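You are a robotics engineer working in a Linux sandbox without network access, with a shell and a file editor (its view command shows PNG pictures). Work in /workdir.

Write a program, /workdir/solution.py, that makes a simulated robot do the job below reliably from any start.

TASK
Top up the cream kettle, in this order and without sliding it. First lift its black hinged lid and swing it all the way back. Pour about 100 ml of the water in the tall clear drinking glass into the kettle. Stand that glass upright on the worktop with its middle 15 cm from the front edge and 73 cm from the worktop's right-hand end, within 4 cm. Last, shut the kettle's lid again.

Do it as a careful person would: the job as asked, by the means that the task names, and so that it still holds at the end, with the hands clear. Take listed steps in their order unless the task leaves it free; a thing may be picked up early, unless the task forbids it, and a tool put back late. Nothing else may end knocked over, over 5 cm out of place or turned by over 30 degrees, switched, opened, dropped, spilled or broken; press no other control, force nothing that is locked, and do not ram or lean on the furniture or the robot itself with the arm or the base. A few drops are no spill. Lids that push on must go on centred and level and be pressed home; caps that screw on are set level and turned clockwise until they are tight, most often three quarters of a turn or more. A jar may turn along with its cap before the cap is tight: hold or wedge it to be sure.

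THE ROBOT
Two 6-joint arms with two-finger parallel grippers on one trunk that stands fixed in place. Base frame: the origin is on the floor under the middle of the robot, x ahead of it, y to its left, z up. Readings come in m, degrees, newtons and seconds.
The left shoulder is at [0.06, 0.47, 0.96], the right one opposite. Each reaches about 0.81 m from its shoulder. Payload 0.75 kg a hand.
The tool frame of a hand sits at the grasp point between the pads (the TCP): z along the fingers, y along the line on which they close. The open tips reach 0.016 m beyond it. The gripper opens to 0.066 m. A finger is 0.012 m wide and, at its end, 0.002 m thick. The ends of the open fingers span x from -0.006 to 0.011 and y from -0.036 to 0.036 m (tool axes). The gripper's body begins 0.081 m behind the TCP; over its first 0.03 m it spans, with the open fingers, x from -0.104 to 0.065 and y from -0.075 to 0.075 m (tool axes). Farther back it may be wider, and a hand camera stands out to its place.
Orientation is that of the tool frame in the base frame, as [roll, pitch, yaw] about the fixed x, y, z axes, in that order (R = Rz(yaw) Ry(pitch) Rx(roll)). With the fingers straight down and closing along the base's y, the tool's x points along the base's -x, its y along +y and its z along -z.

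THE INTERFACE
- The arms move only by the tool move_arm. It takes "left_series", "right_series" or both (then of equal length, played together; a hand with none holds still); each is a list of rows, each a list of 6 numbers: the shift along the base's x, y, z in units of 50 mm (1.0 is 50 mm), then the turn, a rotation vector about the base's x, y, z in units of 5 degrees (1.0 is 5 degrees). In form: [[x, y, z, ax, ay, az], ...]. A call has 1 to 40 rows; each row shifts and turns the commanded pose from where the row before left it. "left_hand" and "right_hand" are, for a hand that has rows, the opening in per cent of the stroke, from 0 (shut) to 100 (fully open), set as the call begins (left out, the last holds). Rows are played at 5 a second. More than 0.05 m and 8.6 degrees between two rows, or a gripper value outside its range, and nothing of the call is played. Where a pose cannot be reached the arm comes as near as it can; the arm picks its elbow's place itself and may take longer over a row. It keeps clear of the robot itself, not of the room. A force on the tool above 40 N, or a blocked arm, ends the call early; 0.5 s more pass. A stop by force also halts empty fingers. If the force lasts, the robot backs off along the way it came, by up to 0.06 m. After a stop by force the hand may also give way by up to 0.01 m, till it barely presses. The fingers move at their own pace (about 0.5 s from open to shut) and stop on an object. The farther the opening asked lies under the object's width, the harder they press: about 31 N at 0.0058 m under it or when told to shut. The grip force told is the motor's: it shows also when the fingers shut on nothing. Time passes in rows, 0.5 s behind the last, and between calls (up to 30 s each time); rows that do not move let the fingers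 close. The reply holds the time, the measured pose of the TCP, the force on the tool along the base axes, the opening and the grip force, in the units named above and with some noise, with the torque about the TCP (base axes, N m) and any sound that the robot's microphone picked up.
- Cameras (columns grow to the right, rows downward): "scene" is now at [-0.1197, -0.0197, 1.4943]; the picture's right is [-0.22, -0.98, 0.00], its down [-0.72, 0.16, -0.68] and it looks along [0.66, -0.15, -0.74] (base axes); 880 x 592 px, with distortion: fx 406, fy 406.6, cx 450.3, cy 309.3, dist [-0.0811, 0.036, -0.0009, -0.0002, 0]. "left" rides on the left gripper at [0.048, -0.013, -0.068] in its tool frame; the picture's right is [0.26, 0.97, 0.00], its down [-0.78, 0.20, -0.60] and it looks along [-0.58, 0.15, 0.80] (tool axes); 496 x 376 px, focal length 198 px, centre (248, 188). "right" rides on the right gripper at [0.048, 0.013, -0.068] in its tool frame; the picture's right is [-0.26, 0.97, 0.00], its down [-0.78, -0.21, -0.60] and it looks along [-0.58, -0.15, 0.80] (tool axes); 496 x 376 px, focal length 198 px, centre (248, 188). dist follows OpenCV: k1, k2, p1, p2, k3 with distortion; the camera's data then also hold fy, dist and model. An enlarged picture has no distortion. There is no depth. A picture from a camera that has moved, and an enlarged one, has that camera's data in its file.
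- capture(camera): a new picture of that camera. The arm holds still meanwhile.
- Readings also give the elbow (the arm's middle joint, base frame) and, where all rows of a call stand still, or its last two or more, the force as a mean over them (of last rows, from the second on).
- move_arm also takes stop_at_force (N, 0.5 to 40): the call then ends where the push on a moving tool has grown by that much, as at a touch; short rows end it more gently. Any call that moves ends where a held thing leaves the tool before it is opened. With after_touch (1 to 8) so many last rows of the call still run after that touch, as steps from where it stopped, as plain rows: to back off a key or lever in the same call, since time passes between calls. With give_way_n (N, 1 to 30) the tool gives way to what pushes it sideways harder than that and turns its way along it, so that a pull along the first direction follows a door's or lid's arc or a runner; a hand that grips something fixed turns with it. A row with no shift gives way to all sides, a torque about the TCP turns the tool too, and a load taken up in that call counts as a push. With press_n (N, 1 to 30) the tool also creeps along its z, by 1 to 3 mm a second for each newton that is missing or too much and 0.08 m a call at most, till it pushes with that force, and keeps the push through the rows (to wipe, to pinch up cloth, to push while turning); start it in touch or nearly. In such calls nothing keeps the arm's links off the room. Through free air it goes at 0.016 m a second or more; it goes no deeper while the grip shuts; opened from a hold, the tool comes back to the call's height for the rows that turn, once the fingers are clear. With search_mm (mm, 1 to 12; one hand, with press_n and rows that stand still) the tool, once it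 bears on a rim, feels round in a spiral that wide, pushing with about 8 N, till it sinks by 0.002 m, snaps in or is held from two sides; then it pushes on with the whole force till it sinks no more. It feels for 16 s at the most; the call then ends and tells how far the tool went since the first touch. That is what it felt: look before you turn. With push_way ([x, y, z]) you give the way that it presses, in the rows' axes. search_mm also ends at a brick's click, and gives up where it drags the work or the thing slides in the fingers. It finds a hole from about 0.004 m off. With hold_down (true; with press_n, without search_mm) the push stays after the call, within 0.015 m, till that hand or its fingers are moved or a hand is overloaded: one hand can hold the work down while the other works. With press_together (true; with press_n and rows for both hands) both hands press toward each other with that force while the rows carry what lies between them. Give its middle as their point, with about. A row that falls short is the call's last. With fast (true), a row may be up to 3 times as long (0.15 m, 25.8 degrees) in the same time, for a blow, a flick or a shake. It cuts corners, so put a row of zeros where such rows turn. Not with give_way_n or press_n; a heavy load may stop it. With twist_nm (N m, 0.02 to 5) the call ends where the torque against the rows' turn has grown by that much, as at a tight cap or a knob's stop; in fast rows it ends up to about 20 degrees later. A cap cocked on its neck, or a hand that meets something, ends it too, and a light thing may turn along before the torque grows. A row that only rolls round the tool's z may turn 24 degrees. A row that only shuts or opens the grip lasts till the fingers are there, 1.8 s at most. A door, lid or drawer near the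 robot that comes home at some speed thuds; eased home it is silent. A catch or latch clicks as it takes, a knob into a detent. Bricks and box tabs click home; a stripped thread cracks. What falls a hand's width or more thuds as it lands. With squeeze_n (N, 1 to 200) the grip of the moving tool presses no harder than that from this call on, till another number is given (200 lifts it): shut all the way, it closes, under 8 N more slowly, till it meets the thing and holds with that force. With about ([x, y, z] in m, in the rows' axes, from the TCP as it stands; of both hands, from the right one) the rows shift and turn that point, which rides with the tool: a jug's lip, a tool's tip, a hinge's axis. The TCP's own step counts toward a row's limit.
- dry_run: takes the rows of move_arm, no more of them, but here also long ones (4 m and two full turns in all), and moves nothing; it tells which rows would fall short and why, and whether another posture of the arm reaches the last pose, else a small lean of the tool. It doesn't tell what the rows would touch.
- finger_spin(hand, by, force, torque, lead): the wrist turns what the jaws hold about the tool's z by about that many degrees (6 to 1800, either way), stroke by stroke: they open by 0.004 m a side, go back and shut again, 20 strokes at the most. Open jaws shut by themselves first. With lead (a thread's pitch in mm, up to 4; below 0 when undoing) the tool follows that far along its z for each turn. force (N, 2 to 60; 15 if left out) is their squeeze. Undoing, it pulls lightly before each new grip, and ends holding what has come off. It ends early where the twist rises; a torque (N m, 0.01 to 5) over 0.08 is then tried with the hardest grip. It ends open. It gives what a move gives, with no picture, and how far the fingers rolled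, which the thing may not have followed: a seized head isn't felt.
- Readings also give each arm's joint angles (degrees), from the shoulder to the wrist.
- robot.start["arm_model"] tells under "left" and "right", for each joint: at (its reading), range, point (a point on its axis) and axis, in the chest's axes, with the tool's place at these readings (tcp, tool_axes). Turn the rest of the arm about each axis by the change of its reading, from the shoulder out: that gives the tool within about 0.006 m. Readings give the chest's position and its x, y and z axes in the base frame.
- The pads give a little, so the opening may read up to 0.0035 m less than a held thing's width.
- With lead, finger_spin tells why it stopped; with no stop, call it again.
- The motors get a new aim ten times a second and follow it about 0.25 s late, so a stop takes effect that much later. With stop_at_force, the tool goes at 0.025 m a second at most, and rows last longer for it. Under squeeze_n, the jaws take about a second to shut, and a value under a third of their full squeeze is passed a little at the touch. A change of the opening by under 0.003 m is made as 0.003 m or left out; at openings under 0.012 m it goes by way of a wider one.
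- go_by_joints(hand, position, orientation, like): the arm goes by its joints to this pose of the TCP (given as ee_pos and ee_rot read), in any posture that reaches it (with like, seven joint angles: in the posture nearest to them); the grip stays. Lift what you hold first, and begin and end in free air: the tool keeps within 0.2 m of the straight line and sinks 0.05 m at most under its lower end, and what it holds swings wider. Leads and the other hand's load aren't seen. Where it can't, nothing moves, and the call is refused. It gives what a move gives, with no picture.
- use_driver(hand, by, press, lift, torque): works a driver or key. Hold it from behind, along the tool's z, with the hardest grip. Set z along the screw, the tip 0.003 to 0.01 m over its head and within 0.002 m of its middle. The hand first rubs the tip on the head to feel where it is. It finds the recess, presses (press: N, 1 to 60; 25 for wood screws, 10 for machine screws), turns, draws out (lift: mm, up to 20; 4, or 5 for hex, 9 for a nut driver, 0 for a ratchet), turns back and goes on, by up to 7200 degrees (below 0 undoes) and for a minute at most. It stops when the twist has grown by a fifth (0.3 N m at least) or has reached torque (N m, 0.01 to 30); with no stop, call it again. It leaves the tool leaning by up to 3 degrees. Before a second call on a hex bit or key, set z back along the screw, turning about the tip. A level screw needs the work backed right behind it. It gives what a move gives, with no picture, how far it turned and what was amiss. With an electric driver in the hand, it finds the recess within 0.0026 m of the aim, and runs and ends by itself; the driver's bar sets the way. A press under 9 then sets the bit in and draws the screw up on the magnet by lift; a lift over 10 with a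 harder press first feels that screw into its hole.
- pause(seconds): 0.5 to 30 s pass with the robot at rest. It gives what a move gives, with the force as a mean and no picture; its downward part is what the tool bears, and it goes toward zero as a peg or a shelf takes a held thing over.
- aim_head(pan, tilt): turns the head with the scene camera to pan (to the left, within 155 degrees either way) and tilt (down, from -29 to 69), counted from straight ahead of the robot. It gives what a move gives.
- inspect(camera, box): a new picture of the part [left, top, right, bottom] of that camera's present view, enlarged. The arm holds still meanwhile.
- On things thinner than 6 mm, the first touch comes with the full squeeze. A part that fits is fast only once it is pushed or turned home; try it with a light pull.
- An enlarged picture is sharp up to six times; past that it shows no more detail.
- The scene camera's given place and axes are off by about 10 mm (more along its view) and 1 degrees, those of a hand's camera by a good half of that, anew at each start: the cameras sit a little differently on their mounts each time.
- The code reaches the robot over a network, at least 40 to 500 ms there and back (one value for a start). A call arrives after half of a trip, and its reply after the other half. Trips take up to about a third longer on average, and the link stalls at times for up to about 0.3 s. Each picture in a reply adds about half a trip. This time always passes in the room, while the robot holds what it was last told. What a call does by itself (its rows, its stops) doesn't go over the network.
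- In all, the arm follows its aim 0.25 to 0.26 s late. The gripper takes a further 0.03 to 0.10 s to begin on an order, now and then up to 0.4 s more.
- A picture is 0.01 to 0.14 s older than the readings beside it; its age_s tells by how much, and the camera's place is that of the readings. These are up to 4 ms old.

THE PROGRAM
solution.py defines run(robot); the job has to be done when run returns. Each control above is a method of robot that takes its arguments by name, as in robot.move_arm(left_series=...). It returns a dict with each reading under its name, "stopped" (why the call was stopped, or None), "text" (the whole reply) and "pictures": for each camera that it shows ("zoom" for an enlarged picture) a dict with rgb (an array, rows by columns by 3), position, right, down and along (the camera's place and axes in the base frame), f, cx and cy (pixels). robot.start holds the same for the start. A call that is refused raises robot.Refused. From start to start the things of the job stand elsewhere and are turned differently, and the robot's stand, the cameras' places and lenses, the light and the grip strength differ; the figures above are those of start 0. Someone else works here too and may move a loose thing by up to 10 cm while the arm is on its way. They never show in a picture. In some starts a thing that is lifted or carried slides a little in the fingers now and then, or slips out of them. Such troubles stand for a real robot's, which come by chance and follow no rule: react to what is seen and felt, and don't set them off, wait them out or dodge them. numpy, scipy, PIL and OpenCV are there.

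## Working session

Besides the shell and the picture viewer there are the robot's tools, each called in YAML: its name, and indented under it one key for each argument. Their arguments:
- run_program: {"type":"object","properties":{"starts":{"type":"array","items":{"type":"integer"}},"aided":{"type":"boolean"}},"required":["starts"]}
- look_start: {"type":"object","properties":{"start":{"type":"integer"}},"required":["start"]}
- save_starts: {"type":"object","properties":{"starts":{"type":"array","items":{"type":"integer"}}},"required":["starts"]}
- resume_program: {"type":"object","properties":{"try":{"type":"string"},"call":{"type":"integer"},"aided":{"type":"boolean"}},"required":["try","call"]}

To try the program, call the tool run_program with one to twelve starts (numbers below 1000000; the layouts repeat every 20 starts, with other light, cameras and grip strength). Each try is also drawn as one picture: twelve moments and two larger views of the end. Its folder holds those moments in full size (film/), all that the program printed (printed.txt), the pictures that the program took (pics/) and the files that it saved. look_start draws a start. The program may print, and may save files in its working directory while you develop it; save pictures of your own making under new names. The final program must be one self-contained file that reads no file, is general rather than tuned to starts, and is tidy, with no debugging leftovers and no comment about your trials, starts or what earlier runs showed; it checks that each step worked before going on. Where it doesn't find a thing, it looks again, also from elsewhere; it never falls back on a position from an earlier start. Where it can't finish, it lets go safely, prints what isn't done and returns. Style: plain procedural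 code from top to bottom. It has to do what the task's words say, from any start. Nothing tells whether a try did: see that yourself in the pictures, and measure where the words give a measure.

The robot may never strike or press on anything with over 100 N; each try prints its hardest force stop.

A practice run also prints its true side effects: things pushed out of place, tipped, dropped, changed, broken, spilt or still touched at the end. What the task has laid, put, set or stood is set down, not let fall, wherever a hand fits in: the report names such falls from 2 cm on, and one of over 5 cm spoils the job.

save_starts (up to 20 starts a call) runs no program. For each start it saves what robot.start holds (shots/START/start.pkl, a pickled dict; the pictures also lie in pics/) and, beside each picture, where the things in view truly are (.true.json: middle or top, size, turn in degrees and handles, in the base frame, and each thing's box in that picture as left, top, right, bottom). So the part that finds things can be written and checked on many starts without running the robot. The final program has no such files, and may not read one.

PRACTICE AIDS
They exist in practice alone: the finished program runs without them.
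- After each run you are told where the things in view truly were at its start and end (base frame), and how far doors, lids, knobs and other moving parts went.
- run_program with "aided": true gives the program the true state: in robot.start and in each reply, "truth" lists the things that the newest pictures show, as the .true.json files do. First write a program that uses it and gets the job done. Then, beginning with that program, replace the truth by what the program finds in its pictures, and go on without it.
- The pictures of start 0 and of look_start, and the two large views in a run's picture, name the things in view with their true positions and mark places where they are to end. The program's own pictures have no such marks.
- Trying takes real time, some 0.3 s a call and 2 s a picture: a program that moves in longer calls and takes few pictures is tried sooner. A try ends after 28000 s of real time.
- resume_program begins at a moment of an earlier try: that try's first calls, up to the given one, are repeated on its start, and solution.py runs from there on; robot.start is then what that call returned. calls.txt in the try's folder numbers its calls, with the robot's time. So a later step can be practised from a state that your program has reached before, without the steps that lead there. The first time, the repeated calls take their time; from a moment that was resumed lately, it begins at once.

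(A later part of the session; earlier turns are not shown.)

```bash
cd /workdir && cat src/a_head.py src/b_plan.py
```

```text
"""Top up the kettle from the tall glass, stand the glass at its place, shut the lid."""
import cv2
import numpy as np
from scipy.optimize import least_squares
from scipy.spatial.transform import Rotation

X, Y, Z = np.eye(3)
HANDS = ("left", "right")
OTHER = {"left": "right", "right": "left"}

# The job
POUR_ML = 100.0
GOAL_FROM_EDGE = 0.15
GOAL_FROM_END = 0.73
WORKTOP_Z = 0.91

# The kettle, in its own frame: origin under its axis, x toward the handle
RIM_Z = 0.196
MOUTH_R = 0.055
HINGE = np.array([0.0625, 0.0, 0.199])
KNOB = np.array([-0.012, 0.0, 0.221])
LID_OPEN = 82.0

# The glass
GLASS_H = 0.15
GLASS_R = 0.0315
RIM_R = 0.031
BORE_R = 0.0287
FLOOR_H = 0.013
GRIP_HEIGHT = 0.09
GRIP_PITCH = 20.0
LIFT = 0.03

# The arms
SHOULDER = {"left": np.array([0.06, 0.47, 0.96]), "right": np.array([0.06, -0.47, 0.96])}
INWARD = {"left": -1, "right": 1}
UPPER_ARM, FOREARM, WRIST_TO_TCP, ARM_BEND = 0.3059, 0.300, 0.1998, 11.25
JOINT_LOW = np.array([-175, -104, 2, -175, -105, -175])
JOINT_HIGH = np.array([175, 70, 178, 175, 126, 175])
JOINT_PLAY = np.array([0.14, 0.8, 0.38, 0.15, 0.2, 0.12])  # degrees by which friction holds a joint back
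SHOULDER_SAG = 4.0  # degrees for each metre that the wrist is held out

# A grip on the glass: the hand, whether its wrist is bent inward (1) or outward (-1), and the
# wrist's posture. The joints' limits allow no change of grip while the glass is held.
GRIPS = [(hand, way, posture) for hand in HANDS for way in (1, -1) for posture in (0, 1)]
RELAY_COST = 6.0


class Trouble(Exception):
    """A step cannot be finished."""


# ---------------------------------------------------------------- geometry

def unit(v):
    v = np.asarray(v, float)
    return v / (np.linalg.norm(v, axis=-1, keepdims=True) + 1e-12)


def rotation(vector):
    """Rotation matrices for rotation vectors in degrees."""
    vector = np.radians(np.asarray(vector, float))
    return Rotation.from_rotvec(vector.reshape(-1, 3)).as_matrix().reshape(vector.shape + (3,))


def turn(axis, degrees):
    return rotation(np.asarray(degrees, float)[..., None] * axis)


def flip(R):
    return np.swapaxes(R, -1, -2)


def turn_between(A, B):
    """The rotation vectors, in degrees, that take the axes A to the axes B."""
    D = B @ flip(A)
    return np.degrees(Rotation.from_matrix(D.reshape(-1, 3, 3)).as_rotvec()).reshape(D.shape[:-1])


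def swing_between(a, b):
    """The shortest rotation vector, in degrees, that takes the direction a to the direction b."""
    return unit(np.cross(a, b)) * np.degrees(np.arccos(np.clip(a @ b, -1, 1)))


def apply(R, v):
    return (R @ np.asarray(v, float)[..., None])[..., 0]


def grid(*axes):
    return np.stack(np.meshgrid(*axes, indexing="ij"), -1).reshape(-1, len(axes))


def bearing(v):
    return np.degrees(np.arctan2(v[..., 1], v[..., 0]))


def tool_axes(azimuth, pitch):
    """Fingers pointing to the azimuth and down by the pitch, with the hand camera on top."""
    return turn(Z, azimuth) @ turn(Y, 90 + np.asarray(pitch)) @ turn(Z, 180)


# ---------------------------------------------------------------- arm model

def arm_pose(hand, q):
    side = INWARD[hand]
    swing = turn(Z, side * q[0])
    fore = swing @ turn(Y, q[1] + q[2])
    R = fore @ turn(Z, side * q[3]) @ turn(Y, q[4]) @ turn(Z, side * q[5])
    elbow = SHOULDER[hand] + swing @ turn(Y, q[1] + ARM_BEND) @ Z * UPPER_ARM
    return elbow + fore[:, 2] * FOREARM + R[:, 2] * WRIST_TO_TCP, R


def arm_joints(hand, p, R):
    """Joint angles for both wrist postures, the elbow, the wrist and the reach to spare."""
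    side = INWARD[hand]
    wrist = p - R[..., 2] * WRIST_TO_TCP
    w = wrist - SHOULDER[hand]
    spare = UPPER_ARM + FOREARM - np.linalg.norm(w, axis=-1)
    d = UPPER_ARM + FOREARM - np.clip(spare, 1e-4, 0.55)
    swing = bearing(w)
    lean = np.degrees(np.arctan2(np.hypot(w[..., 0], w[..., 1]), w[..., 2])
                      - np.arccos((UPPER_ARM ** 2 + d ** 2 - FOREARM ** 2) / (2 * UPPER_ARM * d)))
    fold = np.degrees(np.arccos((d ** 2 - UPPER_ARM ** 2 - FOREARM ** 2) / (2 * UPPER_ARM * FOREARM)))
    upper = turn(Z, swing) @ turn(Y, lean)
    W = flip(upper @ turn(Y, fold)) @ R
    bend = np.degrees(np.arccos(np.clip(W[..., 2, 2], -1, 1)))
    q = [np.stack([side * swing, lean - ARM_BEND, fold + ARM_BEND, side * bearing(s * W[..., 2]), s * bend,
                   side * bearing(s * W[..., 2, :] * [-1, 1, 1])], -1) for s in (1, -1)]
    return np.array(q), SHOULDER[hand] + upper[..., 2] * UPPER_ARM, wrist, spare


def ease(hand, p, R):
    """For paths p[..., step, 3] and both wrist postures: the least margin, in degrees or
    millimetres, to a joint's limit, to the straight wrist and to the reach at which the joints'
    friction begins to read as a hard push."""
    q, _, _, spare = arm_joints(hand, p, R)
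    q = np.degrees(np.unwrap(np.radians(q), axis=-2))
    to_limit = np.minimum(q - JOINT_LOW, JOINT_HIGH - q).min(-1)
    return np.minimum(np.minimum(to_limit, 1.5 * (np.abs(q[..., 4]) - 10)), 1000 * (spare - 0.03)).min(-1)


def hand_balls(opening):
    """Balls (x, y, z, radius) in the tool frame that fill the gripper."""
    finger = [(-.001, .001, .013, .003), (.007, .001, .013, .003), (-.003, .003, 0, .004), (.009, .003, 0, .004),
              (-.006, .005, -.015, .005), (.012, .005, -.015, .005), (-.011, .008, -.03, .007),
              (.017, .008, -.03, .007), (-.016, .012, -.05, .011), (.024, .012, -.05, .011),
              (-.012, .012, -.07, .013), (.02, .012, -.07, .013)]
    balls = [(x, s * (opening / 2 + y), z, r) for s in (1, -1) for x, y, z, r in finger]
    balls += [(x, y, -.096, .019) for x in (-.018, .018) for y in (-.06, -.03, 0, .03, .06)]
    balls += [(-.087, 0, -.116, .031), (-.05, 0, -.125, .022), (.052, 0, -.072, .022),
              (0, 0, -.145, .04), (0, 0, -.2, .045)]
    return np.array(balls)


def loaded_balls(hold):
    """The same for a gripper with the glass in it; hold is the glass's pose in the tool frame."""
    glass = [(0, 0, z, GLASS_R) for z in (0.035, 0.06, 0.09, 0.115)]
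    glass += [(*(turn(Z, a) @ X * 0.026)[:2], z, 0.007) for a in range(0, 360, 45) for z in (0.006, 0.144)]
    glass = np.array(glass)
    glass[:, :3] = hold[0] + glass[:, :3] @ hold[1].T
    return np.vstack([hand_balls(2 * GLASS_R), glass])


def arm_balls(hand, p, R, balls):
    """Middles and radii of the balls that fill the hand and the forearm at these poses."""
    _, elbow, wrist, _ = arm_joints(hand, p, R)
    part = np.array([[0.2], [0.4], [0.6], [0.8]])
    fore = wrist[..., None, :] * (1 - part) + elbow[..., None, :] * part
    middles = np.concatenate([p[..., None, :] + balls[:, :3] @ flip(R), fore], -2)
    return middles.astype(np.float32), np.r_[balls[:, 3], [0.04] * 4]


# ---------------------------------------------------------------- room model

def to_corner(a, b):
    return np.hypot(np.maximum(a, 0), np.maximum(b, 0)) + np.minimum(np.maximum(a, b), 0)


def to_segment(P, a, b):
    d = np.subtract(b, a)
    t = np.clip((P - a) @ d / (d @ d), 0, 1)
    return np.linalg.norm(P - a - t[..., None] * d, axis=-1)


def to_body(P):
    """Distance from points in the kettle's frame to its body, spout, handle and switch."""
    d = to_corner(np.hypot(P[..., 0], P[..., 1]) - (0.082 - 0.112 * P[..., 2]), P[..., 2] - RIM_Z)
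    for a, b, r in (([-.05, 0, .18], [-.074, 0, .188], .011), ([.06, 0, .177], [.113, 0, .179], .012),
                    ([.123, 0, .168], [.127, 0, .05], .013), ([.04, -.07, .022], [.055, -.1, .022], .018)):
        d = np.minimum(d, to_segment(P, a, b) - r)
    return d


def to_lid(P, angle, with_knob=True):
    cos, sin = np.cos(np.radians(angle)), np.sin(np.radians(angle))
    x, y, z = P[..., 0] - HINGE[0], P[..., 1], P[..., 2] - HINGE[2]
    u, v = x * cos - z * sin + HINGE[0], x * sin + z * cos
    out = np.hypot(u, y)
    dome = 0.009 - 0.006 * np.minimum(out / 0.059, 1) ** 2
    d = to_corner(np.maximum(out - 0.059, -0.038 - u), np.maximum(-0.003 - v, v - dome))
    if with_knob:
        d = np.minimum(d, np.sqrt((u - KNOB[0]) ** 2 + y ** 2 + (v - 0.02) ** 2) - 0.012)
    return d


def to_room(room, P):
    """Distance to the standing glass, the worktop, the crockery at its back and the wall cabinet."""
    back, up = P[..., 0] - room["edge"], P[..., 2] - WORKTOP_Z
    d = np.minimum(to_corner(0.33 - back, up - 0.11), to_corner(0.45 - back, up - 0.3))
    d = np.minimum(d, np.minimum(up + 0.012, to_corner(0.34 - back, 0.48 - up)))
    if room["glass"] is not None:
        off = P - room["glass"]
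        d = np.minimum(d, to_corner(np.hypot(off[..., 0], off[..., 1]) - GLASS_R, off[..., 2] - GLASS_H))
    return d


def in_kettle(room, P):
    return (P - room["kettle"]) @ turn(Z, room["yaw"])


def gaps(room, hand, p, R, balls, others=()):
    """The arm's least distance to everything known, in millimetres, at each pose."""
    P, r = arm_balls(hand, p, R, balls)
    K = in_kettle(room, P)
    d = np.minimum(np.minimum(to_body(K), to_lid(K, room["lid"])), to_room(room, P))
    for middle, radius in others:
        d = np.minimum(d, np.linalg.norm(P - middle, axis=-1) - radius)
    return 1000 * (d - r).min(-1)


# ---------------------------------------------------------------- planning

def best_of(ease_of, gap_of, bonus, need_gap, enough_ease=20):
    """Picks among candidate paths. ease_of is [posture, candidate]; gap_of(indices) gives the
    candidates' least gaps. Returns the score, the candidate and the wrist posture, or None."""
    margin = ease_of.max(0)
    hope = np.where(margin > 2, np.minimum(margin, enough_ease) + bonus, -np.inf)
    order = np.argsort(-hope)[:np.isfinite(hope).sum()]
    best = None
    for part in np.array_split(order, len(order) // 60 + 1):
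        if not len(part) or (best and best[0] >= hope[part[0]]):
            break
        gap = gap_of(part)
        score = np.where(gap > 0, hope[part] - 30 * np.maximum(1 - gap / need_gap, 0), -np.inf)
        if np.isfinite(score.max()) and (not best or score.max() > best[0]):
            i = part[score.argmax()]
            best = (score.max(), i, ease_of[:, i].argmax())
    return best


def only(ease_of, posture):
    """Rules out the other wrist posture, unless posture is None."""
    if posture is not None:
        ease_of[1 - posture] = -np.inf
    return ease_of


def knob_path(room, shut_axes, angles):
    """Tool poses that ride on the knob; shut_axes are the tool's axes with the lid shut."""
    K = turn(Z, room["yaw"])
    R = turn(K[:, 1], angles) @ shut_axes[..., None, :, :]
    p = room["kettle"] + (HINGE + turn(Y, angles) @ (KNOB - HINGE)) @ K.T
    return np.broadcast_to(p, R.shape[:-1]), R


def drawn_back(p, R, back, up):
    return p - R[..., 2] * back + Z * up


def plan_lid(room, hand):
    """How this hand can take the knob and swing the lid: (score, hand, axes, posture) or None."""
    options = grid(bearing(room["kettle"] - SHOULDER[hand]) + np.arange(-70, 71, 4.), np.arange(12, 45, 4.))
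    axes = tool_axes(*options.T)
    angles = np.r_[0, 0, np.linspace(0, LID_OPEN + 2, 8), LID_OPEN]
    p, R = knob_path(room, axes, angles)
    p = drawn_back(p, R, np.r_[0.06, 0.03, [0] * 8, 0.06][:, None], np.r_[0.035, 0.02, [0] * 9][:, None])

    def gap_of(i):
        P, r = arm_balls(hand, p[i], R[i], hand_balls(0.021))
        K = in_kettle(room, P)
        d = np.minimum(to_body(K) - 0.004, to_lid(K, angles[:, None], False))
        return 1000 * (np.minimum(d, to_room(room, P) - 0.02) - r).min((1, 2))

    best = best_of(ease(hand, p, R), gap_of, -0.3 * np.abs(options[:, 1] - 22), 4)
    return best and (best[0], hand, axes[best[1]], best[2])


def side_hold():
    """Pose of the glass in the tool frame when it is gripped from the side."""
    R = tool_axes(0, GRIP_PITCH)
    return -R.T @ Z * GRIP_HEIGHT, R.T


def carrying(hold, foot, axes):
    """The tool pose that puts the held glass's foot and axes here."""
    R = axes @ hold[1].T
    return foot - R @ hold[0], R


def pour_path(room, hold, option, tilts):
    """Tool poses that bring the lip over the kettle while tilting the glass."""
    azimuth, side, skew, from_lid, lip_z, out, up = (np.asarray(option)[..., k, None] for k in range(7))
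    tilt_axis = turn(Z, azimuth + skew)[..., 0]
    foot_way = side[..., None] * np.cross(Z, tilt_axis)
    tip = turn(tilt_axis, side * tilts)
    way_to_go = np.clip(1 - np.asarray(tilts) / 58, 0, 1)[:, None]
    lip = (room["kettle"] + Z * (RIM_Z + lip_z[..., None]) - turn(Z, room["yaw"])[:, 0] * from_lid[..., None]
           + foot_way * (0.012 + out[..., None] * way_to_go ** 2) + Z * up[..., None] * way_to_go)
    return carrying(hold, lip - apply(tip, Z * GLASS_H - foot_way * GLASS_R), tip @ turn(Z, azimuth))


def plan_pour(room, grip, hold):
    """How the glass can be poured from with this grip: the score and the option for pour_path."""
    hand, way, posture = grip
    azimuths = bearing(room["kettle"] - SHOULDER[hand]) + way * INWARD[hand] * np.arange(10, 76, 8.)
    options = np.array([(*o, *start) for o in grid(azimuths, (1, -1), (-20, 0, 20), (0.008, 0.018), (0.05, 0.065))
                        for start in ((0.0, 0.14), (0.07, 0.09), (0.13, 0.03))])
    p, R = pour_path(room, hold, options, np.array([0, 10, 20, 30, 40, 50, 60, 72, 86]))
    bonus = 12 - 0.1 * np.abs(options[:, 2]) - 200 * options[:, 3] - 200 * options[:, 4] - 10 * options[:, 5]
    best = best_of(only(ease(hand, p, R), posture),
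                   lambda i: gaps({**room, "glass": None}, hand, p[i], R[i], loaded_balls(hold)).min(1), bonus, 25)
    return (best[0], options[best[1]]) if best else (-np.inf, None)


def side_path(foot, azimuth):
    """Poses from which the hand looks at an upright glass, far and near, the grip and the lift."""
    R = tool_axes(azimuth, GRIP_PITCH)[..., None, :, :]
    back, up = np.array([[0.08, 0.045, 0, 0], [0.065, 0.003, 0, LIFT]])[..., None]
    p = foot[..., None, :] + Z * (GRIP_HEIGHT + up) - turn(Z, azimuth)[..., None, :, 0] * back
    return p, np.broadcast_to(R, p.shape + (3,))


def side_access(room, hand, way, feet):
    """How easily the hand takes or leaves the glass at these places, and from which azimuths;
    both as [posture, place]."""
    offsets = np.arange(10, 81, 7.)
    azimuths = bearing(feet - SHOULDER[hand])[:, None] + way * INWARD[hand] * offsets
    p, R = side_path(feet[:, None], azimuths)
    margin = ease(hand, p, R)
    gap, easy = np.zeros(azimuths.shape), margin.max(0) > 2
    gap[easy] = gaps({**room, "glass": None}, hand, p[easy], R[easy], hand_balls(0.066)).min(1)
    score = np.minimum(margin, 20) - 30 * np.maximum(1 - gap / 30, 0) - 0.03 * np.abs(offsets - 35) - (way < 0)
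    score = np.where((margin > 2) & (gap > 0), score, -np.inf)
    return score.max(-1), azimuths[np.arange(len(feet)), score.argmax(-1)]


def goal_of(room):
    return np.array([room["edge"] + GOAL_FROM_EDGE, room["end"] + GOAL_FROM_END, WORKTOP_Z])


def free_places(room):
    """Where the glass may stand for a while, in sight and apart from its goal, and how good each is."""
    feet = grid(room["edge"] + np.arange(0.055, 0.24, 0.02), room["end"] + np.arange(0.15, 0.9, 0.02), [WORKTOP_Z])
    K = in_kettle(room, feet[:, None] + Z * np.array([[0.02], [0.08], [0.15]]))
    to_kettle = np.minimum(to_body(K), to_lid(K, room["lid"])).min(1) - GLASS_R
    in_sight = sight_is_free(K[:, 0], in_kettle(room, room["eye"]), lambda Q: to_body(Q) - GLASS_R)
    worth = 20 - 400 * np.maximum(0.05 - to_kettle, 0) - 200 * np.maximum(room["edge"] + 0.08 - feet[:, 0], 0)
    keep = in_sight & (to_kettle > 0.025) & (np.linalg.norm(feet - goal_of(room), axis=1) > 0.07)
    return feet[keep], worth[keep]


def plan_carry(room, to_pour, grip=None):
    """The next leg of the glass's way, either to a hand that can pour or to the goal. The way may
    lead over free places, where one grip leaves the glass and another takes it.
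    Returns the grip and where that leaves the glass; None stands for pouring."""
    free, worth = free_places(room)
    feet, worth = np.vstack([free, goal_of(room), room["stood"]]), np.r_[worth, -np.inf, -np.inf]
    access = np.concatenate([side_access(room, hand, way, feet)[0] for hand, way, _ in GRIPS[::2]])
    access[:, :-2] = np.minimum(access[:, :-2], worth[:-2] + 0.1 * access[:, :-2])
    pouring = np.array([plan_pour(room, g, side_hold())[0] if to_pour and g[1] > 0 else -np.inf for g in GRIPS])
    standing = np.full(len(feet), -np.inf)
    standing[-2] = -np.inf if to_pour else np.inf
    for _ in range(3):
        leaving = np.minimum(access, standing) - 3 * np.linalg.norm(feet - room["stood"], axis=1)
        holding = np.maximum(pouring, leaving.max(1))
        standing[:-2] = np.minimum(access, holding[:, None]).max(0)[:-2] - RELAY_COST
    taking = np.minimum(access[:, -1], holding) if grip is None else np.where([g == grip for g in GRIPS], holding, -np.inf)
    k = taking.argmax()
    if not np.isfinite(taking[k]):
        raise Trouble("no hand can bring the glass where it has to go")
    dbg('carry plan', GRIPS[k], taking[k], 'pour', pouring[k], feet[leaving[k].argmax()], access[k, -1], access[k, leaving[k].argmax()])
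    return GRIPS[k], None if pouring[k] >= holding[k] else feet[leaving[k].argmax()]


def plan_route(room, hand, posture, start, end, balls, others=()):
    """A smooth path between two poses that is easy for the arm and clear of the room.
    Its turns stray from the shortest only about the vertical, so a glass stays upright."""
    dice = np.random.default_rng(0)
    size = np.repeat([0, 0.15, 0.4, 0.7, 1.0], [1, 60, 150, 200, 200])[:, None, None]
    bends = (dice.normal(size=(len(size), 2, 4)) + [-0.3, 0, 0.6, 0]) * [0.1, 0.07, 0.1, 25] * size

    def paths(i, steps):
        t = np.linspace(0, 1, steps)[:, None]
        stray = np.hstack([t * (1 - t) ** 2, t ** 2 * (1 - t)]) * 6 @ bends[i]
        return (start[0] + t * (end[0] - start[0]) + stray[..., :3],
                turn(Z, stray[..., 3]) @ rotation(t * turn_between(start[1], end[1])) @ start[1])

    p, R = paths(slice(None), 25)
    length = np.linalg.norm(np.diff(p, axis=1), axis=-1).sum(1)
    wanted = np.full(p.shape[:2], 40.0)
    for pose in (start, end):
        there = gaps(room, hand, *pose, balls, others)
        wanted = np.minimum(wanted, there + 250 * np.linalg.norm(p - pose[0], axis=-1))
    best = best_of(only(ease(hand, p[:, 1:], R[:, 1:]), posture),
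                   lambda i: (gaps(room, hand, p[i], R[i], balls, others) - wanted[i]).min(1) + 25,
                   -15 * length - 0.02 * np.abs(bends[:, :, 3]).sum(1), 25)
    return best and paths(best[1], 60)


def folded(q):
    """The joints with the arm folded up out of the way and the wrist left as it is."""
    return np.r_[5, -40, 110, q[3:]]


def held_at_tilt(degrees):
    """Millilitres that stay in the glass at this tilt."""
    across = np.linspace(-1, 1, 201) * BORE_R
    depth = np.clip(GLASS_H - FLOOR_H - (BORE_R - across) * np.tan(np.radians(degrees))[..., None], 0, None)
    return 1e6 * (depth * 2 * np.sqrt(BORE_R ** 2 - across ** 2)).sum(-1) * BORE_R / 100


def tilt_that_leaves(millilitres):
    tilts = np.linspace(88, 0, 177)
    return np.interp(millilitres, held_at_tilt(tilts), tilts)


def volume_at(depth):
    """Millilitres in the upright glass when the water lies this far below the rim."""
    return 1e6 * np.pi * BORE_R ** 2 * (GLASS_H - FLOOR_H - depth)


def depth_of(millilitres):
    return GLASS_H - FLOOR_H - millilitres / (1e6 * np.pi * BORE_R ** 2)
```

```bash
cd /workdir && cat src/c_vision.py src/d_find.py
```

```text
# ---------------------------------------------------------------- fitting outlines to pictures
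# A shape is a function of the eye's place in the shape's own frame and of one free measure.
# It returns strokes: points, directions along the outline, directions toward the brighter side,
# which points show, and whether the stroke is a thin dark line instead of an edge.
# A placing is [x, y, z, yaw, lean about x, lean about y, free measure].

def project(cam, P):
    d = np.asarray(P, float) - cam["position"]
    depth = np.maximum(d @ cam["along"], 1e-3)
    x, y = d @ cam["right"] / depth, d @ cam["down"] / depth
    if cam.get("dist") is not None:
        k1, k2, p1, p2, k3 = cam["dist"]
        r2 = np.minimum(x * x + y * y, 2.5)
        s = 1 + k1 * r2 + k2 * r2 ** 2 + k3 * r2 ** 3
        x, y = x * s + 2 * p1 * x * y + p2 * (r2 + 2 * x * x), y * s + p1 * (r2 + 2 * y * y) + 2 * p2 * x * y
    return np.stack([cam["cx"] + cam["f"] * x, cam["cy"] + cam.get("fy", cam["f"]) * y], -1)


def camera_axes(cam):
    return np.stack([cam["right"], cam["down"], cam["along"]], 1)


def with_pose(cam, position, axes):
    return {**cam, "position": position, "right": axes[:, 0], "down": axes[:, 1], "along": axes[:, 2]}


def pixels_per_metre(cam, P):
    return cam["f"] / max(np.median((P - cam["position"]) @ cam["along"]), 0.02)


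def shades(cam, blur, channels=(0, 1, 2)):
    """Log brightness, smoothed, with the masked parts blanked."""
    kept, key = cam.setdefault("shades", {}), (round(blur, 1), *channels)
    if key not in kept:
        image = np.log(cam["rgb"][..., channels].astype(np.float32).mean(2) + 20)
        kept[key] = cv2.GaussianBlur(image, (0, 0), key[0])
        if "mask" in cam:
            kept[key][cam["mask"]] = np.nan
    return kept[key]


def sample(image, uv):
    rows = np.clip(uv, -9, 9999).reshape(-1, uv.shape[-2], 2).astype(np.float32)
    return np.concatenate([cv2.remap(image, rows[k:k + 30000], None, cv2.INTER_LINEAR, borderValue=np.nan)
                           for k in range(0, len(rows), 30000)]).reshape(uv.shape[:-1])


def axes_of(placing):
    return rotation([placing[4], placing[5], 0]) @ turn(Z, placing[3])


def outline(cam, shape, placing):
    """The shape's points in the room and in the picture, their normals there, and their kinds."""
    R = axes_of(placing)
    strokes = shape((cam["position"] - placing[:3]) @ R, placing[6])
    P, T, N = (np.concatenate([np.broadcast_to(s[k], s[0].shape) for s in strokes]) @ R.T for k in range(3))
    shows, line = (np.concatenate([np.broadcast_to(s[k], len(s[0])) for s in strokes]) for k in (3, 4))
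    P = P + placing[:3]
    uv = project(cam, P)
    normal = unit(project(cam, P + 1e-3 * unit(T)) - uv)[:, ::-1] * [-1, 1]
    normal *= np.sign(((project(cam, P + 1e-3 * unit(N)) - uv) * normal).sum(1))[:, None]
    return P, uv, normal, shows, line


def contrast(cam, uv, normal, line, width, scale):
    """How strongly the picture shows the wanted edge or dark line at the pixels uv[..., point, 2]."""
    found = np.zeros(uv.shape[:-1], np.float32)
    if not line.all():
        image, at, step = shades(cam, max(0.7, width / 2)), uv[..., ~line, :], normal[~line] * max(1.0, width)
        found[..., ~line] = sample(image, at + step) - sample(image, at - step)
    if line.any():
        image, at = shades(cam, max(0.6, 0.0005 * scale), [2]), uv[..., line, :]
        step = normal[line] * max(1.8, 0.0025 * scale)
        found[..., line] = np.minimum(sample(image, at + step), sample(image, at - step)) - sample(image, at)
    return found


def search(cam, shape, placing, shifts, width, cap=0.35):
    """Scores for the shape moved by each of the shifts: each point that should show counts for or
    against it. width is the slack in metres, cap the contrast that counts in full."""
    P, _, normal, shows, line = outline(cam, shape, placing)
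    scale = pixels_per_metre(cam, P)
    if not shows.any():
        return np.zeros(len(shifts))
    P, normal, line = P[shows], normal[shows], line[shows]
    scores = []
    for part in np.array_split(shifts, len(shifts) // 8000 + 1):
        found = contrast(cam, project(cam, P + part[:, None]), normal, line, width * scale, scale) / cap
        scores.append((np.clip(np.nan_to_num(found), np.where(line, 0, -1), 1) - 0.4).sum(1))
    return np.concatenate(scores)


def fit(cam, shape, first, expected, spread, reaches):
    """Draws the shape onto the picture's edges, starting from the placing first and held to the
    expected one within the spread. Returns the placing and, for each point that should show,
    whether the picture bears it out (NaN where it is hidden or out of the picture)."""
    x, spread = np.array(first, float), np.asarray(spread, float)
    for reach in reaches:
        P, uv, normal, shows, line = outline(cam, shape, x)
        scale = pixels_per_metre(cam, P)
        step = max(0.4, reach * scale / 20)
        offsets = np.arange(-20, 21) * step
        found = contrast(cam, uv + offsets[:, None, None] * normal, normal, line, 2 * step, scale)
        shows = shows & np.isfinite(found[20])
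        found = np.nan_to_num(found)
        peak = np.clip((found * np.exp(-0.5 * (offsets[:, None] / (16 * step)) ** 2)).argmax(0), 1, 39)
        a, b, c = (found[peak + k, np.arange(len(uv))] for k in (-1, 0, 1))
        shift = offsets[peak] + step * np.clip(0.5 * (a - c) / np.minimum(a - 2 * b + c, -1e-6), -1, 1)
        target = uv + normal * shift[:, None]
        trust = np.clip(b / 0.25, 0, 1) * (b > 0.04) * shows
        slack = max(reach * scale / 4, 0.6)

        def misses(placing):
            return ((outline(cam, shape, placing)[1] - target) * normal).sum(1)

        for _ in range(3):
            miss = misses(x)
            slope = np.stack([(misses(x + 0.01 * d) - miss) * 100 for d in np.diag(spread)], 1)
            weight = trust / (2 * slack * (1 + (miss / slack) ** 2)) ** 2
            x -= spread * np.linalg.solve(slope.T @ (slope * weight[:, None]) + np.eye(len(x)),
                                          slope.T @ (weight * miss) + (x - expected) / spread)
    return x, np.where(shows, (np.abs(misses(x)) < max(0.001 * scale, 1)) & (trust > 0.25), np.nan)


def share(borne_out):
    """The part of the points in view that the picture bears out; too few in view count as missing."""
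    return np.nansum(borne_out) / max(np.isfinite(borne_out).sum(), min(0.4 * len(borne_out), 50))


def shifted(placing, shift):
    return placing + np.r_[shift, 0, 0, 0, 0]


# ---------------------------------------------------------------- shapes

def arc(radius, z, degrees):
    """Points of a level circle, the directions along it and the directions outward."""
    a = np.radians(degrees)
    out = np.stack([np.cos(a), np.sin(a), 0 * a], 1)
    return out * np.reshape(radius, (-1, 1)) + np.reshape(z, (-1, 1)) * Z, np.cross(Z, out), out


def straight(a, b, brighter, count, first=0.05, last=0.95, shows=True):
    a, b = np.array(a), np.array(b)
    return a + (b - a) * np.linspace(first, last, count)[:, None], b - a, np.array(brighter, float), shows, False


def glass_shape(eye, depth):
    """The rim, about the origin, and the water's surface this far below it."""
    around = np.arange(0, 360, 7.5)
    return [(*arc(RIM_R, 0, around), True, True), (*arc(BORE_R, -depth, around), True, False)]


def rim_shape(eye, _):
    return glass_shape(eye, 0)[:1]


def water_shape(eye, depth):
    return glass_shape(eye, depth)[1:]


def finger_shape(eye, _):
    """The open fingers' edges, about the place that the hand camera should have on its mount."""
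    strokes = []
    for s in ([1, 1, 1], [1, -1, 1]):
        top, low = np.array([0.0093, 0.0347, 0.016]) * s, np.array([-0.0006, 0.0333, 0.016]) * s
        strokes += [straight(top, np.multiply([0.0234, 0.061, -0.05], s), X, 16, 0.04, 0.4),
                    straight(low, np.multiply([-0.0231, 0.0393, -0.05], s), np.multiply([-1, -1, 0], s), 16, 0.04, 0.7),
                    straight(top - Y * s * 0.0012, low, np.multiply([0, -1, 1], s), 6, 0.2, 0.8)]
    return [(stroke[0] - [0.0475, 0, -0.0678], *stroke[1:]) for stroke in strokes]


def sight_is_free(P, eye, distance_to):
    way = P[:, None] + np.linspace(0.012, 0.2, 32)[:, None] * unit(eye - P)[:, None]
    return distance_to(way).min(1) > 0


def body_strokes(eye):
    """The cream body's two sides, and the black ring at its foot."""
    toward, away = bearing(eye), np.hypot(eye[0], eye[1])
    z = np.linspace(0.04, 0.165, 14)
    lean = (0.0819 - 0.112 * eye[2]) / away
    strokes = []
    for s in (1, -1):
        P, _, out = arc(0.0819 - 0.112 * z, z, toward + s * np.degrees(np.arccos(np.clip(lean, -1, 1))) + 0 * z)
        strokes.append((P, Z - 0.112 * out, -out, lean < 0.9, False))
    front, low_enough = toward + np.linspace(-60, 60, 21), eye[2] - 0.01 < 1.6 * (away - 0.07)
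    return strokes + [(*arc(0.0782, 0.014, front)[:2], Z, low_enough, False),
                      (*arc(0.0779, 0, front), low_enough, False)]


def rounded_edge(eye, radius, z, bulge):
    """The outline of a rounded circular edge, and how far each point's normal faces down."""
    P, T, _ = arc(radius, z, np.linspace(-128, 128, 49))
    N = unit(np.cross(T, eye - P))
    return (P + bulge * N, T, N), -N[:, 2]


def spout_and_handle_strokes(eye, lid):
    """The handle, and the dark inside of the spout where that is turned to the eye."""
    facing = eye[0] < 0.1 * abs(eye[1])
    strokes = [straight([-0.045, s * 0.0285, 0.1955], [-0.07, s * 0.008, 0.1955], [-1, s, 0], 10, shows=facing)
               for s in (1, -1)]
    strokes.append(straight([-0.0405, -0.028, 0.1975], [-0.0405, 0.028, 0.1975], X, 12, shows=facing and lid < 20))
    bend = np.radians([0, 30, 60, 90])
    x = np.r_[0.072, 0.088, 0.1003 + 0.022 * np.sin(bend), np.linspace(0.123, 0.1263, 6), 0.097 + 0.03 * np.cos(bend)]
    z = np.r_[0.1772, 0.1782, 0.1573 + 0.022 * np.cos(bend), np.linspace(0.145, 0.0834, 6), 0.0711 - 0.03 * np.sin(bend)]
    core = np.stack([x, 0 * x, z], 1)
    T = np.gradient(core, axis=0)
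    for s in (1, -1):
        out = s * unit(np.cross(T, eye - core))
        P = core + 0.0111 * out
        shows = sight_is_free(P, eye, lambda Q: to_corner(np.hypot(Q[..., 0], Q[..., 1]) - 0.083 + 0.1 * Q[..., 2],
                                                          Q[..., 2] - 0.204))
        strokes.append((P, T, out, shows, False))
    return strokes


def lid_edge(radius, z, front):
    """Points round the lid at one height, which is cut straight in front, as for arc."""
    side, half = np.linspace(50, np.degrees(np.arccos(front / radius)) - 2, 14), np.sqrt(radius ** 2 - front ** 2)
    cut = np.broadcast_arrays(*straight([front, -half, z], [front, half, z], -X, 14)[:3])
    return [np.vstack(pair) for pair in zip(arc(radius, z, np.r_[-side, side]), cut)]


def lid_strokes(eye, lid):
    """The lid's own outline when it stands at this angle: its rounded edge, or the plug under it."""
    swing = turn(Y, lid)
    (edge, T, out), plug = lid_edge(0.0565, 0.198, -0.038), lid_edge(0.051, 0.189, -0.034)[0]
    N = unit(np.cross(T, (eye - HINGE) @ swing + HINGE - edge))
    N *= np.sign((N * out).sum(1))[:, None]
    edge = edge + 0.002 * N
    P = np.where(((edge - plug) * N).sum(1, keepdims=True) > 0, edge, plug)
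    return [((P - HINGE) @ swing.T + HINGE, T @ swing.T, N @ swing.T, True, False)]


def about_top(strokes):
    return [(stroke[0] - Z * RIM_Z, *stroke[1:]) for stroke in strokes]


def kettle_shape(eye, lid):
    """The kettle about the middle of its mouth, with the lid at this angle."""
    eye = eye + Z * RIM_Z
    strokes = body_strokes(eye) + spout_and_handle_strokes(eye, lid)
    if lid < 20:
        (rim, rim_down), (cover, cover_down) = rounded_edge(eye, 0.058, 0.1935, 0.002), rounded_edge(eye, 0.0565, 0.1975, 0.003)
        return about_top(strokes + [(*rim, rim_down > 0.3, False), (*cover, cover_down < 0.05, False)])
    strokes.append((*arc(MOUTH_R, 0.1945, np.linspace(-128, 128, 49)), True, False))
    strokes = [(P, T, N, shows & sight_is_free(P, eye, lambda Q: to_lid(Q, LID_OPEN) - 0.003), line)
               for P, T, N, shows, line in strokes]
    return about_top(strokes + lid_strokes(eye, lid))


def jug_shape(eye, _):
    """What looks alike however the kettle is turned: its body, and the dark top's near edge."""
    eye = eye + Z * RIM_Z
    return about_top(body_strokes(eye) + [(*arc(0.058, 0.1935, bearing(eye) + np.linspace(-70, 70, 15)), True, False)])


def fittings_shape(eye, lid):
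    """What tells how the kettle is turned."""
    eye = eye + Z * RIM_Z
    return about_top(spout_and_handle_strokes(eye, lid) + (lid_strokes(eye, lid) if lid >= 20 else []))


# ---------------------------------------------------------------- finding things in pictures

def remounted(cam, error):
    """The head camera with the error of its mount, a shift and a turn in its own axes, made good."""
    A = camera_axes(cam)
    return with_pose(cam, cam["position"] + A @ error[:3], A @ rotation(error[3:]))


def top_view(cam, xs, ys, channels=(0, 1, 2)):
    """The picture as seen from straight above the worktop; rows go along x, columns along y."""
    return sample(shades(cam, 0.6, channels), project(cam, grid(xs, ys, [WORKTOP_Z]).reshape(len(xs), len(ys), 3)))


def worktop_corner(cam):
    """The front edge, a dark band between the orange cupboards and the top, and the right end."""
    xs, ys = np.arange(0.1, 0.55, 0.002), np.arange(-0.3, 0.2, 0.005)
    light = np.ma.median(np.ma.masked_invalid(top_view(cam, xs, ys)), 1)
    orange = np.ma.median(np.ma.masked_invalid(top_view(cam, xs, ys, [0]) - top_view(cam, xs, ys, [2])), 1)
    band = (light[20:] - light[16:-4] + light[:-20] - light[4:-16] + 3 * (orange[:-20] - orange[20:])).filled(0)
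    k = band.argmax() + 10
    k += (light[k + 2:k + 22] - light[k:k + 20]).argmax() + 1
    edge = xs[k] - 0.015
    xs, ys = edge + np.arange(0.03, 0.25, 0.004), np.arange(-0.85, -0.3, 0.002)
    light = np.ma.median(np.ma.masked_invalid(top_view(cam, xs, ys)), 0)
    orange = np.ma.median(np.ma.masked_invalid(top_view(cam, xs, ys, [0]) - top_view(cam, xs, ys, [2])), 0)
    step = (light[6:] - light[:-6] + 2 * (orange[6:] - orange[:-6])).filled(0)
    return (edge, ys[step.argmax() + 3]) if band.max() > 0.4 and step.max() > 0.15 else None


def head_mount_error(cams):
    """The error of the head camera's mount under which its pictures of the worktop agree."""
    xs, ys = np.arange(0.3, 0.7, 0.002), np.arange(-0.55, 0.6, 0.002)
    views = [top_view(cam, xs, ys) for cam in cams]
    grain = [np.uint8(np.clip(128 + 500 * np.nan_to_num(v - cv2.GaussianBlur(v, (0, 0), 4)), 0, 255)) for v in views]
    matches = []
    for i in range(len(cams)):
        both = cv2.erode(np.uint8(np.isfinite(views[i] + views[i - 1])), np.ones((41, 41)), borderValue=0)
        here = cv2.goodFeaturesToTrack(grain[i], 400, 0.002, 10, mask=both)
        if here is not None:
            there, tracked, _ = cv2.calcOpticalFlowPyrLK(grain[i], grain[i - 1], here, None)
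            matches.append([(cam, (np.c_[[xs[0], ys[0]] + 0.002 * px[:, 0, ::-1], np.full(len(px), WORKTOP_Z)]
                                   - cam["position"])[tracked[:, 0] > 0] @ camera_axes(cam))
                            for cam, px in ((cams[i], here), (cams[i - 1], there))])

    def misses(error, slack):
        out = [error / spread]
        for (first, a), (second, b) in matches:
            first, second = remounted(first, error), remounted(second, error)
            ray = a @ camera_axes(first).T
            seen = (first["position"] + ray * (WORKTOP_Z - first["position"][2]) / ray[:, 2:]
                    - second["position"]) @ camera_axes(second)
            out.append((seen[:, :2] / seen[:, 2:] - b[:, :2] / b[:, 2:]).ravel() * second["f"] / slack)
        return np.concatenate(out)

    error, spread = np.zeros(6), np.array([0.01, 0.01, 0.015, 1, 1, 1])
    for slack in (3, 1, 0.4, 0.25):
        error = least_squares(misses, error, loss="cauchy", x_scale=spread, args=(slack,)).x
    return error


def likely_places(cam, room, shape, height, step, count):
    """The best few places on the worktop for a round shape at this height, best first."""
    shifts = grid(np.arange(0.02, 0.4, step), np.arange(-0.06, 0.06, step), [0])
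    middles = [np.array([room["edge"], y, WORKTOP_Z + height]) for y in room["end"] + np.arange(0.06, 1.0, 0.12)]
    scores = np.concatenate([search(cam, shape, np.r_[m, 0, 0, 0, 0], shifts, step) for m in middles])
    places = np.concatenate([m + shifts for m in middles])
    found = []
    for _ in range(count):
        found.append(places[scores.argmax()])
        scores[np.linalg.norm(places - found[-1], axis=1) < 0.04] = -np.inf
    return found


def kettle_in_zoom(cam, top, lid):
    """The kettle's placing near this place of its mouth, and the share of its outline that shows."""
    spread = [0.02, 0.02, 0.004, 10, 0.4, 0.4, 0.01]
    x = np.r_[top, 0, 0, 0, lid]
    x = fit(cam, jug_shape, x, x, spread, (0.012, 0.006, 0.003))[0]
    turns = [np.r_[x[:3], yaw, x[4:]] for yaw in np.arange(-180, 180, 4)]
    x = max(turns, key=lambda t: search(cam, fittings_shape, t, np.zeros((1, 3)), 0.004)[0])
    spread[6] = 8 if lid else 0.01
    x, borne_out = fit(cam, kettle_shape, x, np.r_[top, x[3], 0, 0, lid], spread, (0.012, 0.008, 0.005, 0.003, 0.002))
    return x, share(borne_out)


def around(cam, place, span, step):
    """Shifts within the span: fine across the line of sight to this place, coarse along it."""
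    ahead = unit(place - cam["position"])
    across = unit(np.cross(ahead, Z))
    sideways = np.arange(-span, span + 1e-6, step)
    return grid(sideways, sideways, np.linspace(-span, span, 11)) @ [across, np.cross(ahead, across), ahead]


def without_arms(cam, balls):
    """The enlarged picture with all that is black and lies near these balls masked."""
    light = cv2.GaussianBlur(cam["rgb"].mean(2).astype(np.float32), (0, 0), 2)
    near = np.zeros(light.shape, np.uint8)
    for middle, radius in balls:
        if (middle - cam["position"]) @ cam["along"] > 0.1:
            reach = (radius + 0.02) * pixels_per_metre(cam, middle[None])
            cv2.circle(near, [int(v) for v in project(cam, middle)], int(reach), 1, -1)
    dark = near * (light < 0.5 * np.percentile(light, 70))
    dark = cv2.dilate(cv2.erode(dark, np.ones((11, 11))), np.ones((23, 23)))
    return {**cam, "mask": dark > 0, "shades": {}}


def rim_in_zoom(cam, expected, span, lean):
    """The placing of a glass whose rim lies within the span of the expected one, and leans from it
    by about so many degrees; and the share of the rim that shows."""
    shifts = around(cam, expected[:3], span, 0.001)
    x = shifted(expected, shifts[search(cam, rim_shape, expected, shifts, 0.001).argmax()])
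    x, borne_out = fit(cam, rim_shape, x, expected, [span, span, span, 1, lean, lean, 1], (0.004, 0.003, 0.0015, 0.001))
    return x, share(borne_out)


def water_in_zoom(cam, x, lean, depths):
    """How far below the rim of the upright glass x the water lies, and the share of its edge that shows."""
    across = unit(np.cross(x[:3] - cam["position"], Z))
    down = -axes_of(x)[:, 2]
    shifts = grid(np.linspace(-0.002, 0.002, 9) * lean, np.arange(*depths, 0.001)) @ [across, down]
    x = np.r_[x[:6], 0]
    x[6] = shifts[search(cam, water_shape, x, shifts, 0.001, 0.2).argmax()] @ down
    x, borne_out = fit(cam, glass_shape, x, x, [0.003] * 3 + [1, lean, lean, 0.05], (0.004, 0.003, 0.002, 0.001))
    return x, share(np.split(borne_out, 2)[1])


def glass_from_hand(cam, expected, span):
    """The same from a hand camera, for a glass whose water level is known."""
    shifts = around(cam, expected[:3], span, 0.0015)
    spread = [span, span, span, 1, 3, 3, 0.002]
    fits = []
    for shape in (rim_shape, water_shape):
        x = shifted(expected, shifts[search(cam, shape, expected, shifts, 0.0015, 0.25).argmax()])
        x, borne_out = fit(cam, glass_shape, x, expected, spread, (0.006, 0.004, 0.002, 0.001))
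        fits.append((x, *(share(half) for half in np.split(borne_out, 2))))
    return max(fits, key=lambda f: f[1] + f[2])


def nominal_mount(hand):
    """Where the hand camera should sit in the tool frame, and its axes there."""
    side = INWARD[hand]
    right = unit([-0.2588 * side, 0.9659, 0])
    along = unit([-0.5760, -0.1543 * side, 0.8027])
    along = unit(along - right * (along @ right))
    return np.array([0.0475, 0.0131 * side, -0.0678]), np.stack([right, np.cross(along, right), along], 1)


def hand_mount(hand, pictures):
    """The hand camera's true place and axes in the tool frame, from the open fingers in its
    pictures, and the share of their edges that bears this out."""
    place, axes = nominal_mount(hand)
    cam = with_pose({**pictures[0], "rgb": np.mean([p["rgb"] for p in pictures], 0), "shades": {}}, place, axes)
    expected = np.r_[place * [1, 0, 1], 0, 0, 0, 0]
    shifts = grid(*[np.arange(-0.024, 0.0241, 0.002)] * 3)
    x = shifted(expected, shifts[search(cam, finger_shape, expected, shifts, 0.002, 0.6).argmax()])
    x, borne_out = fit(cam, finger_shape, x, expected, [0.005] * 3 + [0.4] * 4, (0.004, 0.002, 0.001))
    return expected[:3] + axes_of(x).T @ (place - x[:3]), axes_of(x).T @ axes, share(borne_out)


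def from_hand(hand, picture, mount):
    """A hand camera's picture with its true mount, and with the open fingers masked."""
    place, axes = nominal_mount(hand)
    R = camera_axes(picture) @ axes.T
    tcp = picture["position"] - R @ place
    cam = with_pose(picture, tcp + R @ mount[0], R @ mount[1])
    finger = np.array([[.0115, .0347, .018], [-.002, .032, .018], [-.025, .037, -.05], [-.02, .09, -.05],
                       [.03, .07, -.045], [.021, .048, -.02]])
    mask = np.zeros(picture["rgb"].shape[:2], np.uint8)
    for s in (1, -1):
        cv2.fillPoly(mask, [np.int32(project(cam, tcp + finger * [1, s, 1] @ R.T))], 1)
    return {**cam, "mask": mask > 0, "shades": {}}


def kettle_from_hand(cam, expected):
    """The kettle's placing as a hand camera sees it, and the share of its outline that shows."""
    shifts = grid(*[np.arange(-0.03, 0.0301, 0.003)] * 3)
    x = shifted(expected, shifts[search(cam, kettle_shape, expected, shifts, 0.003).argmax()])
    x, borne_out = fit(cam, kettle_shape, x, expected, [0.02] * 3 + [3.5] * 3 + [0.01], (0.012, 0.008, 0.005, 0.003, 0.002))
    return x, share(borne_out)
```

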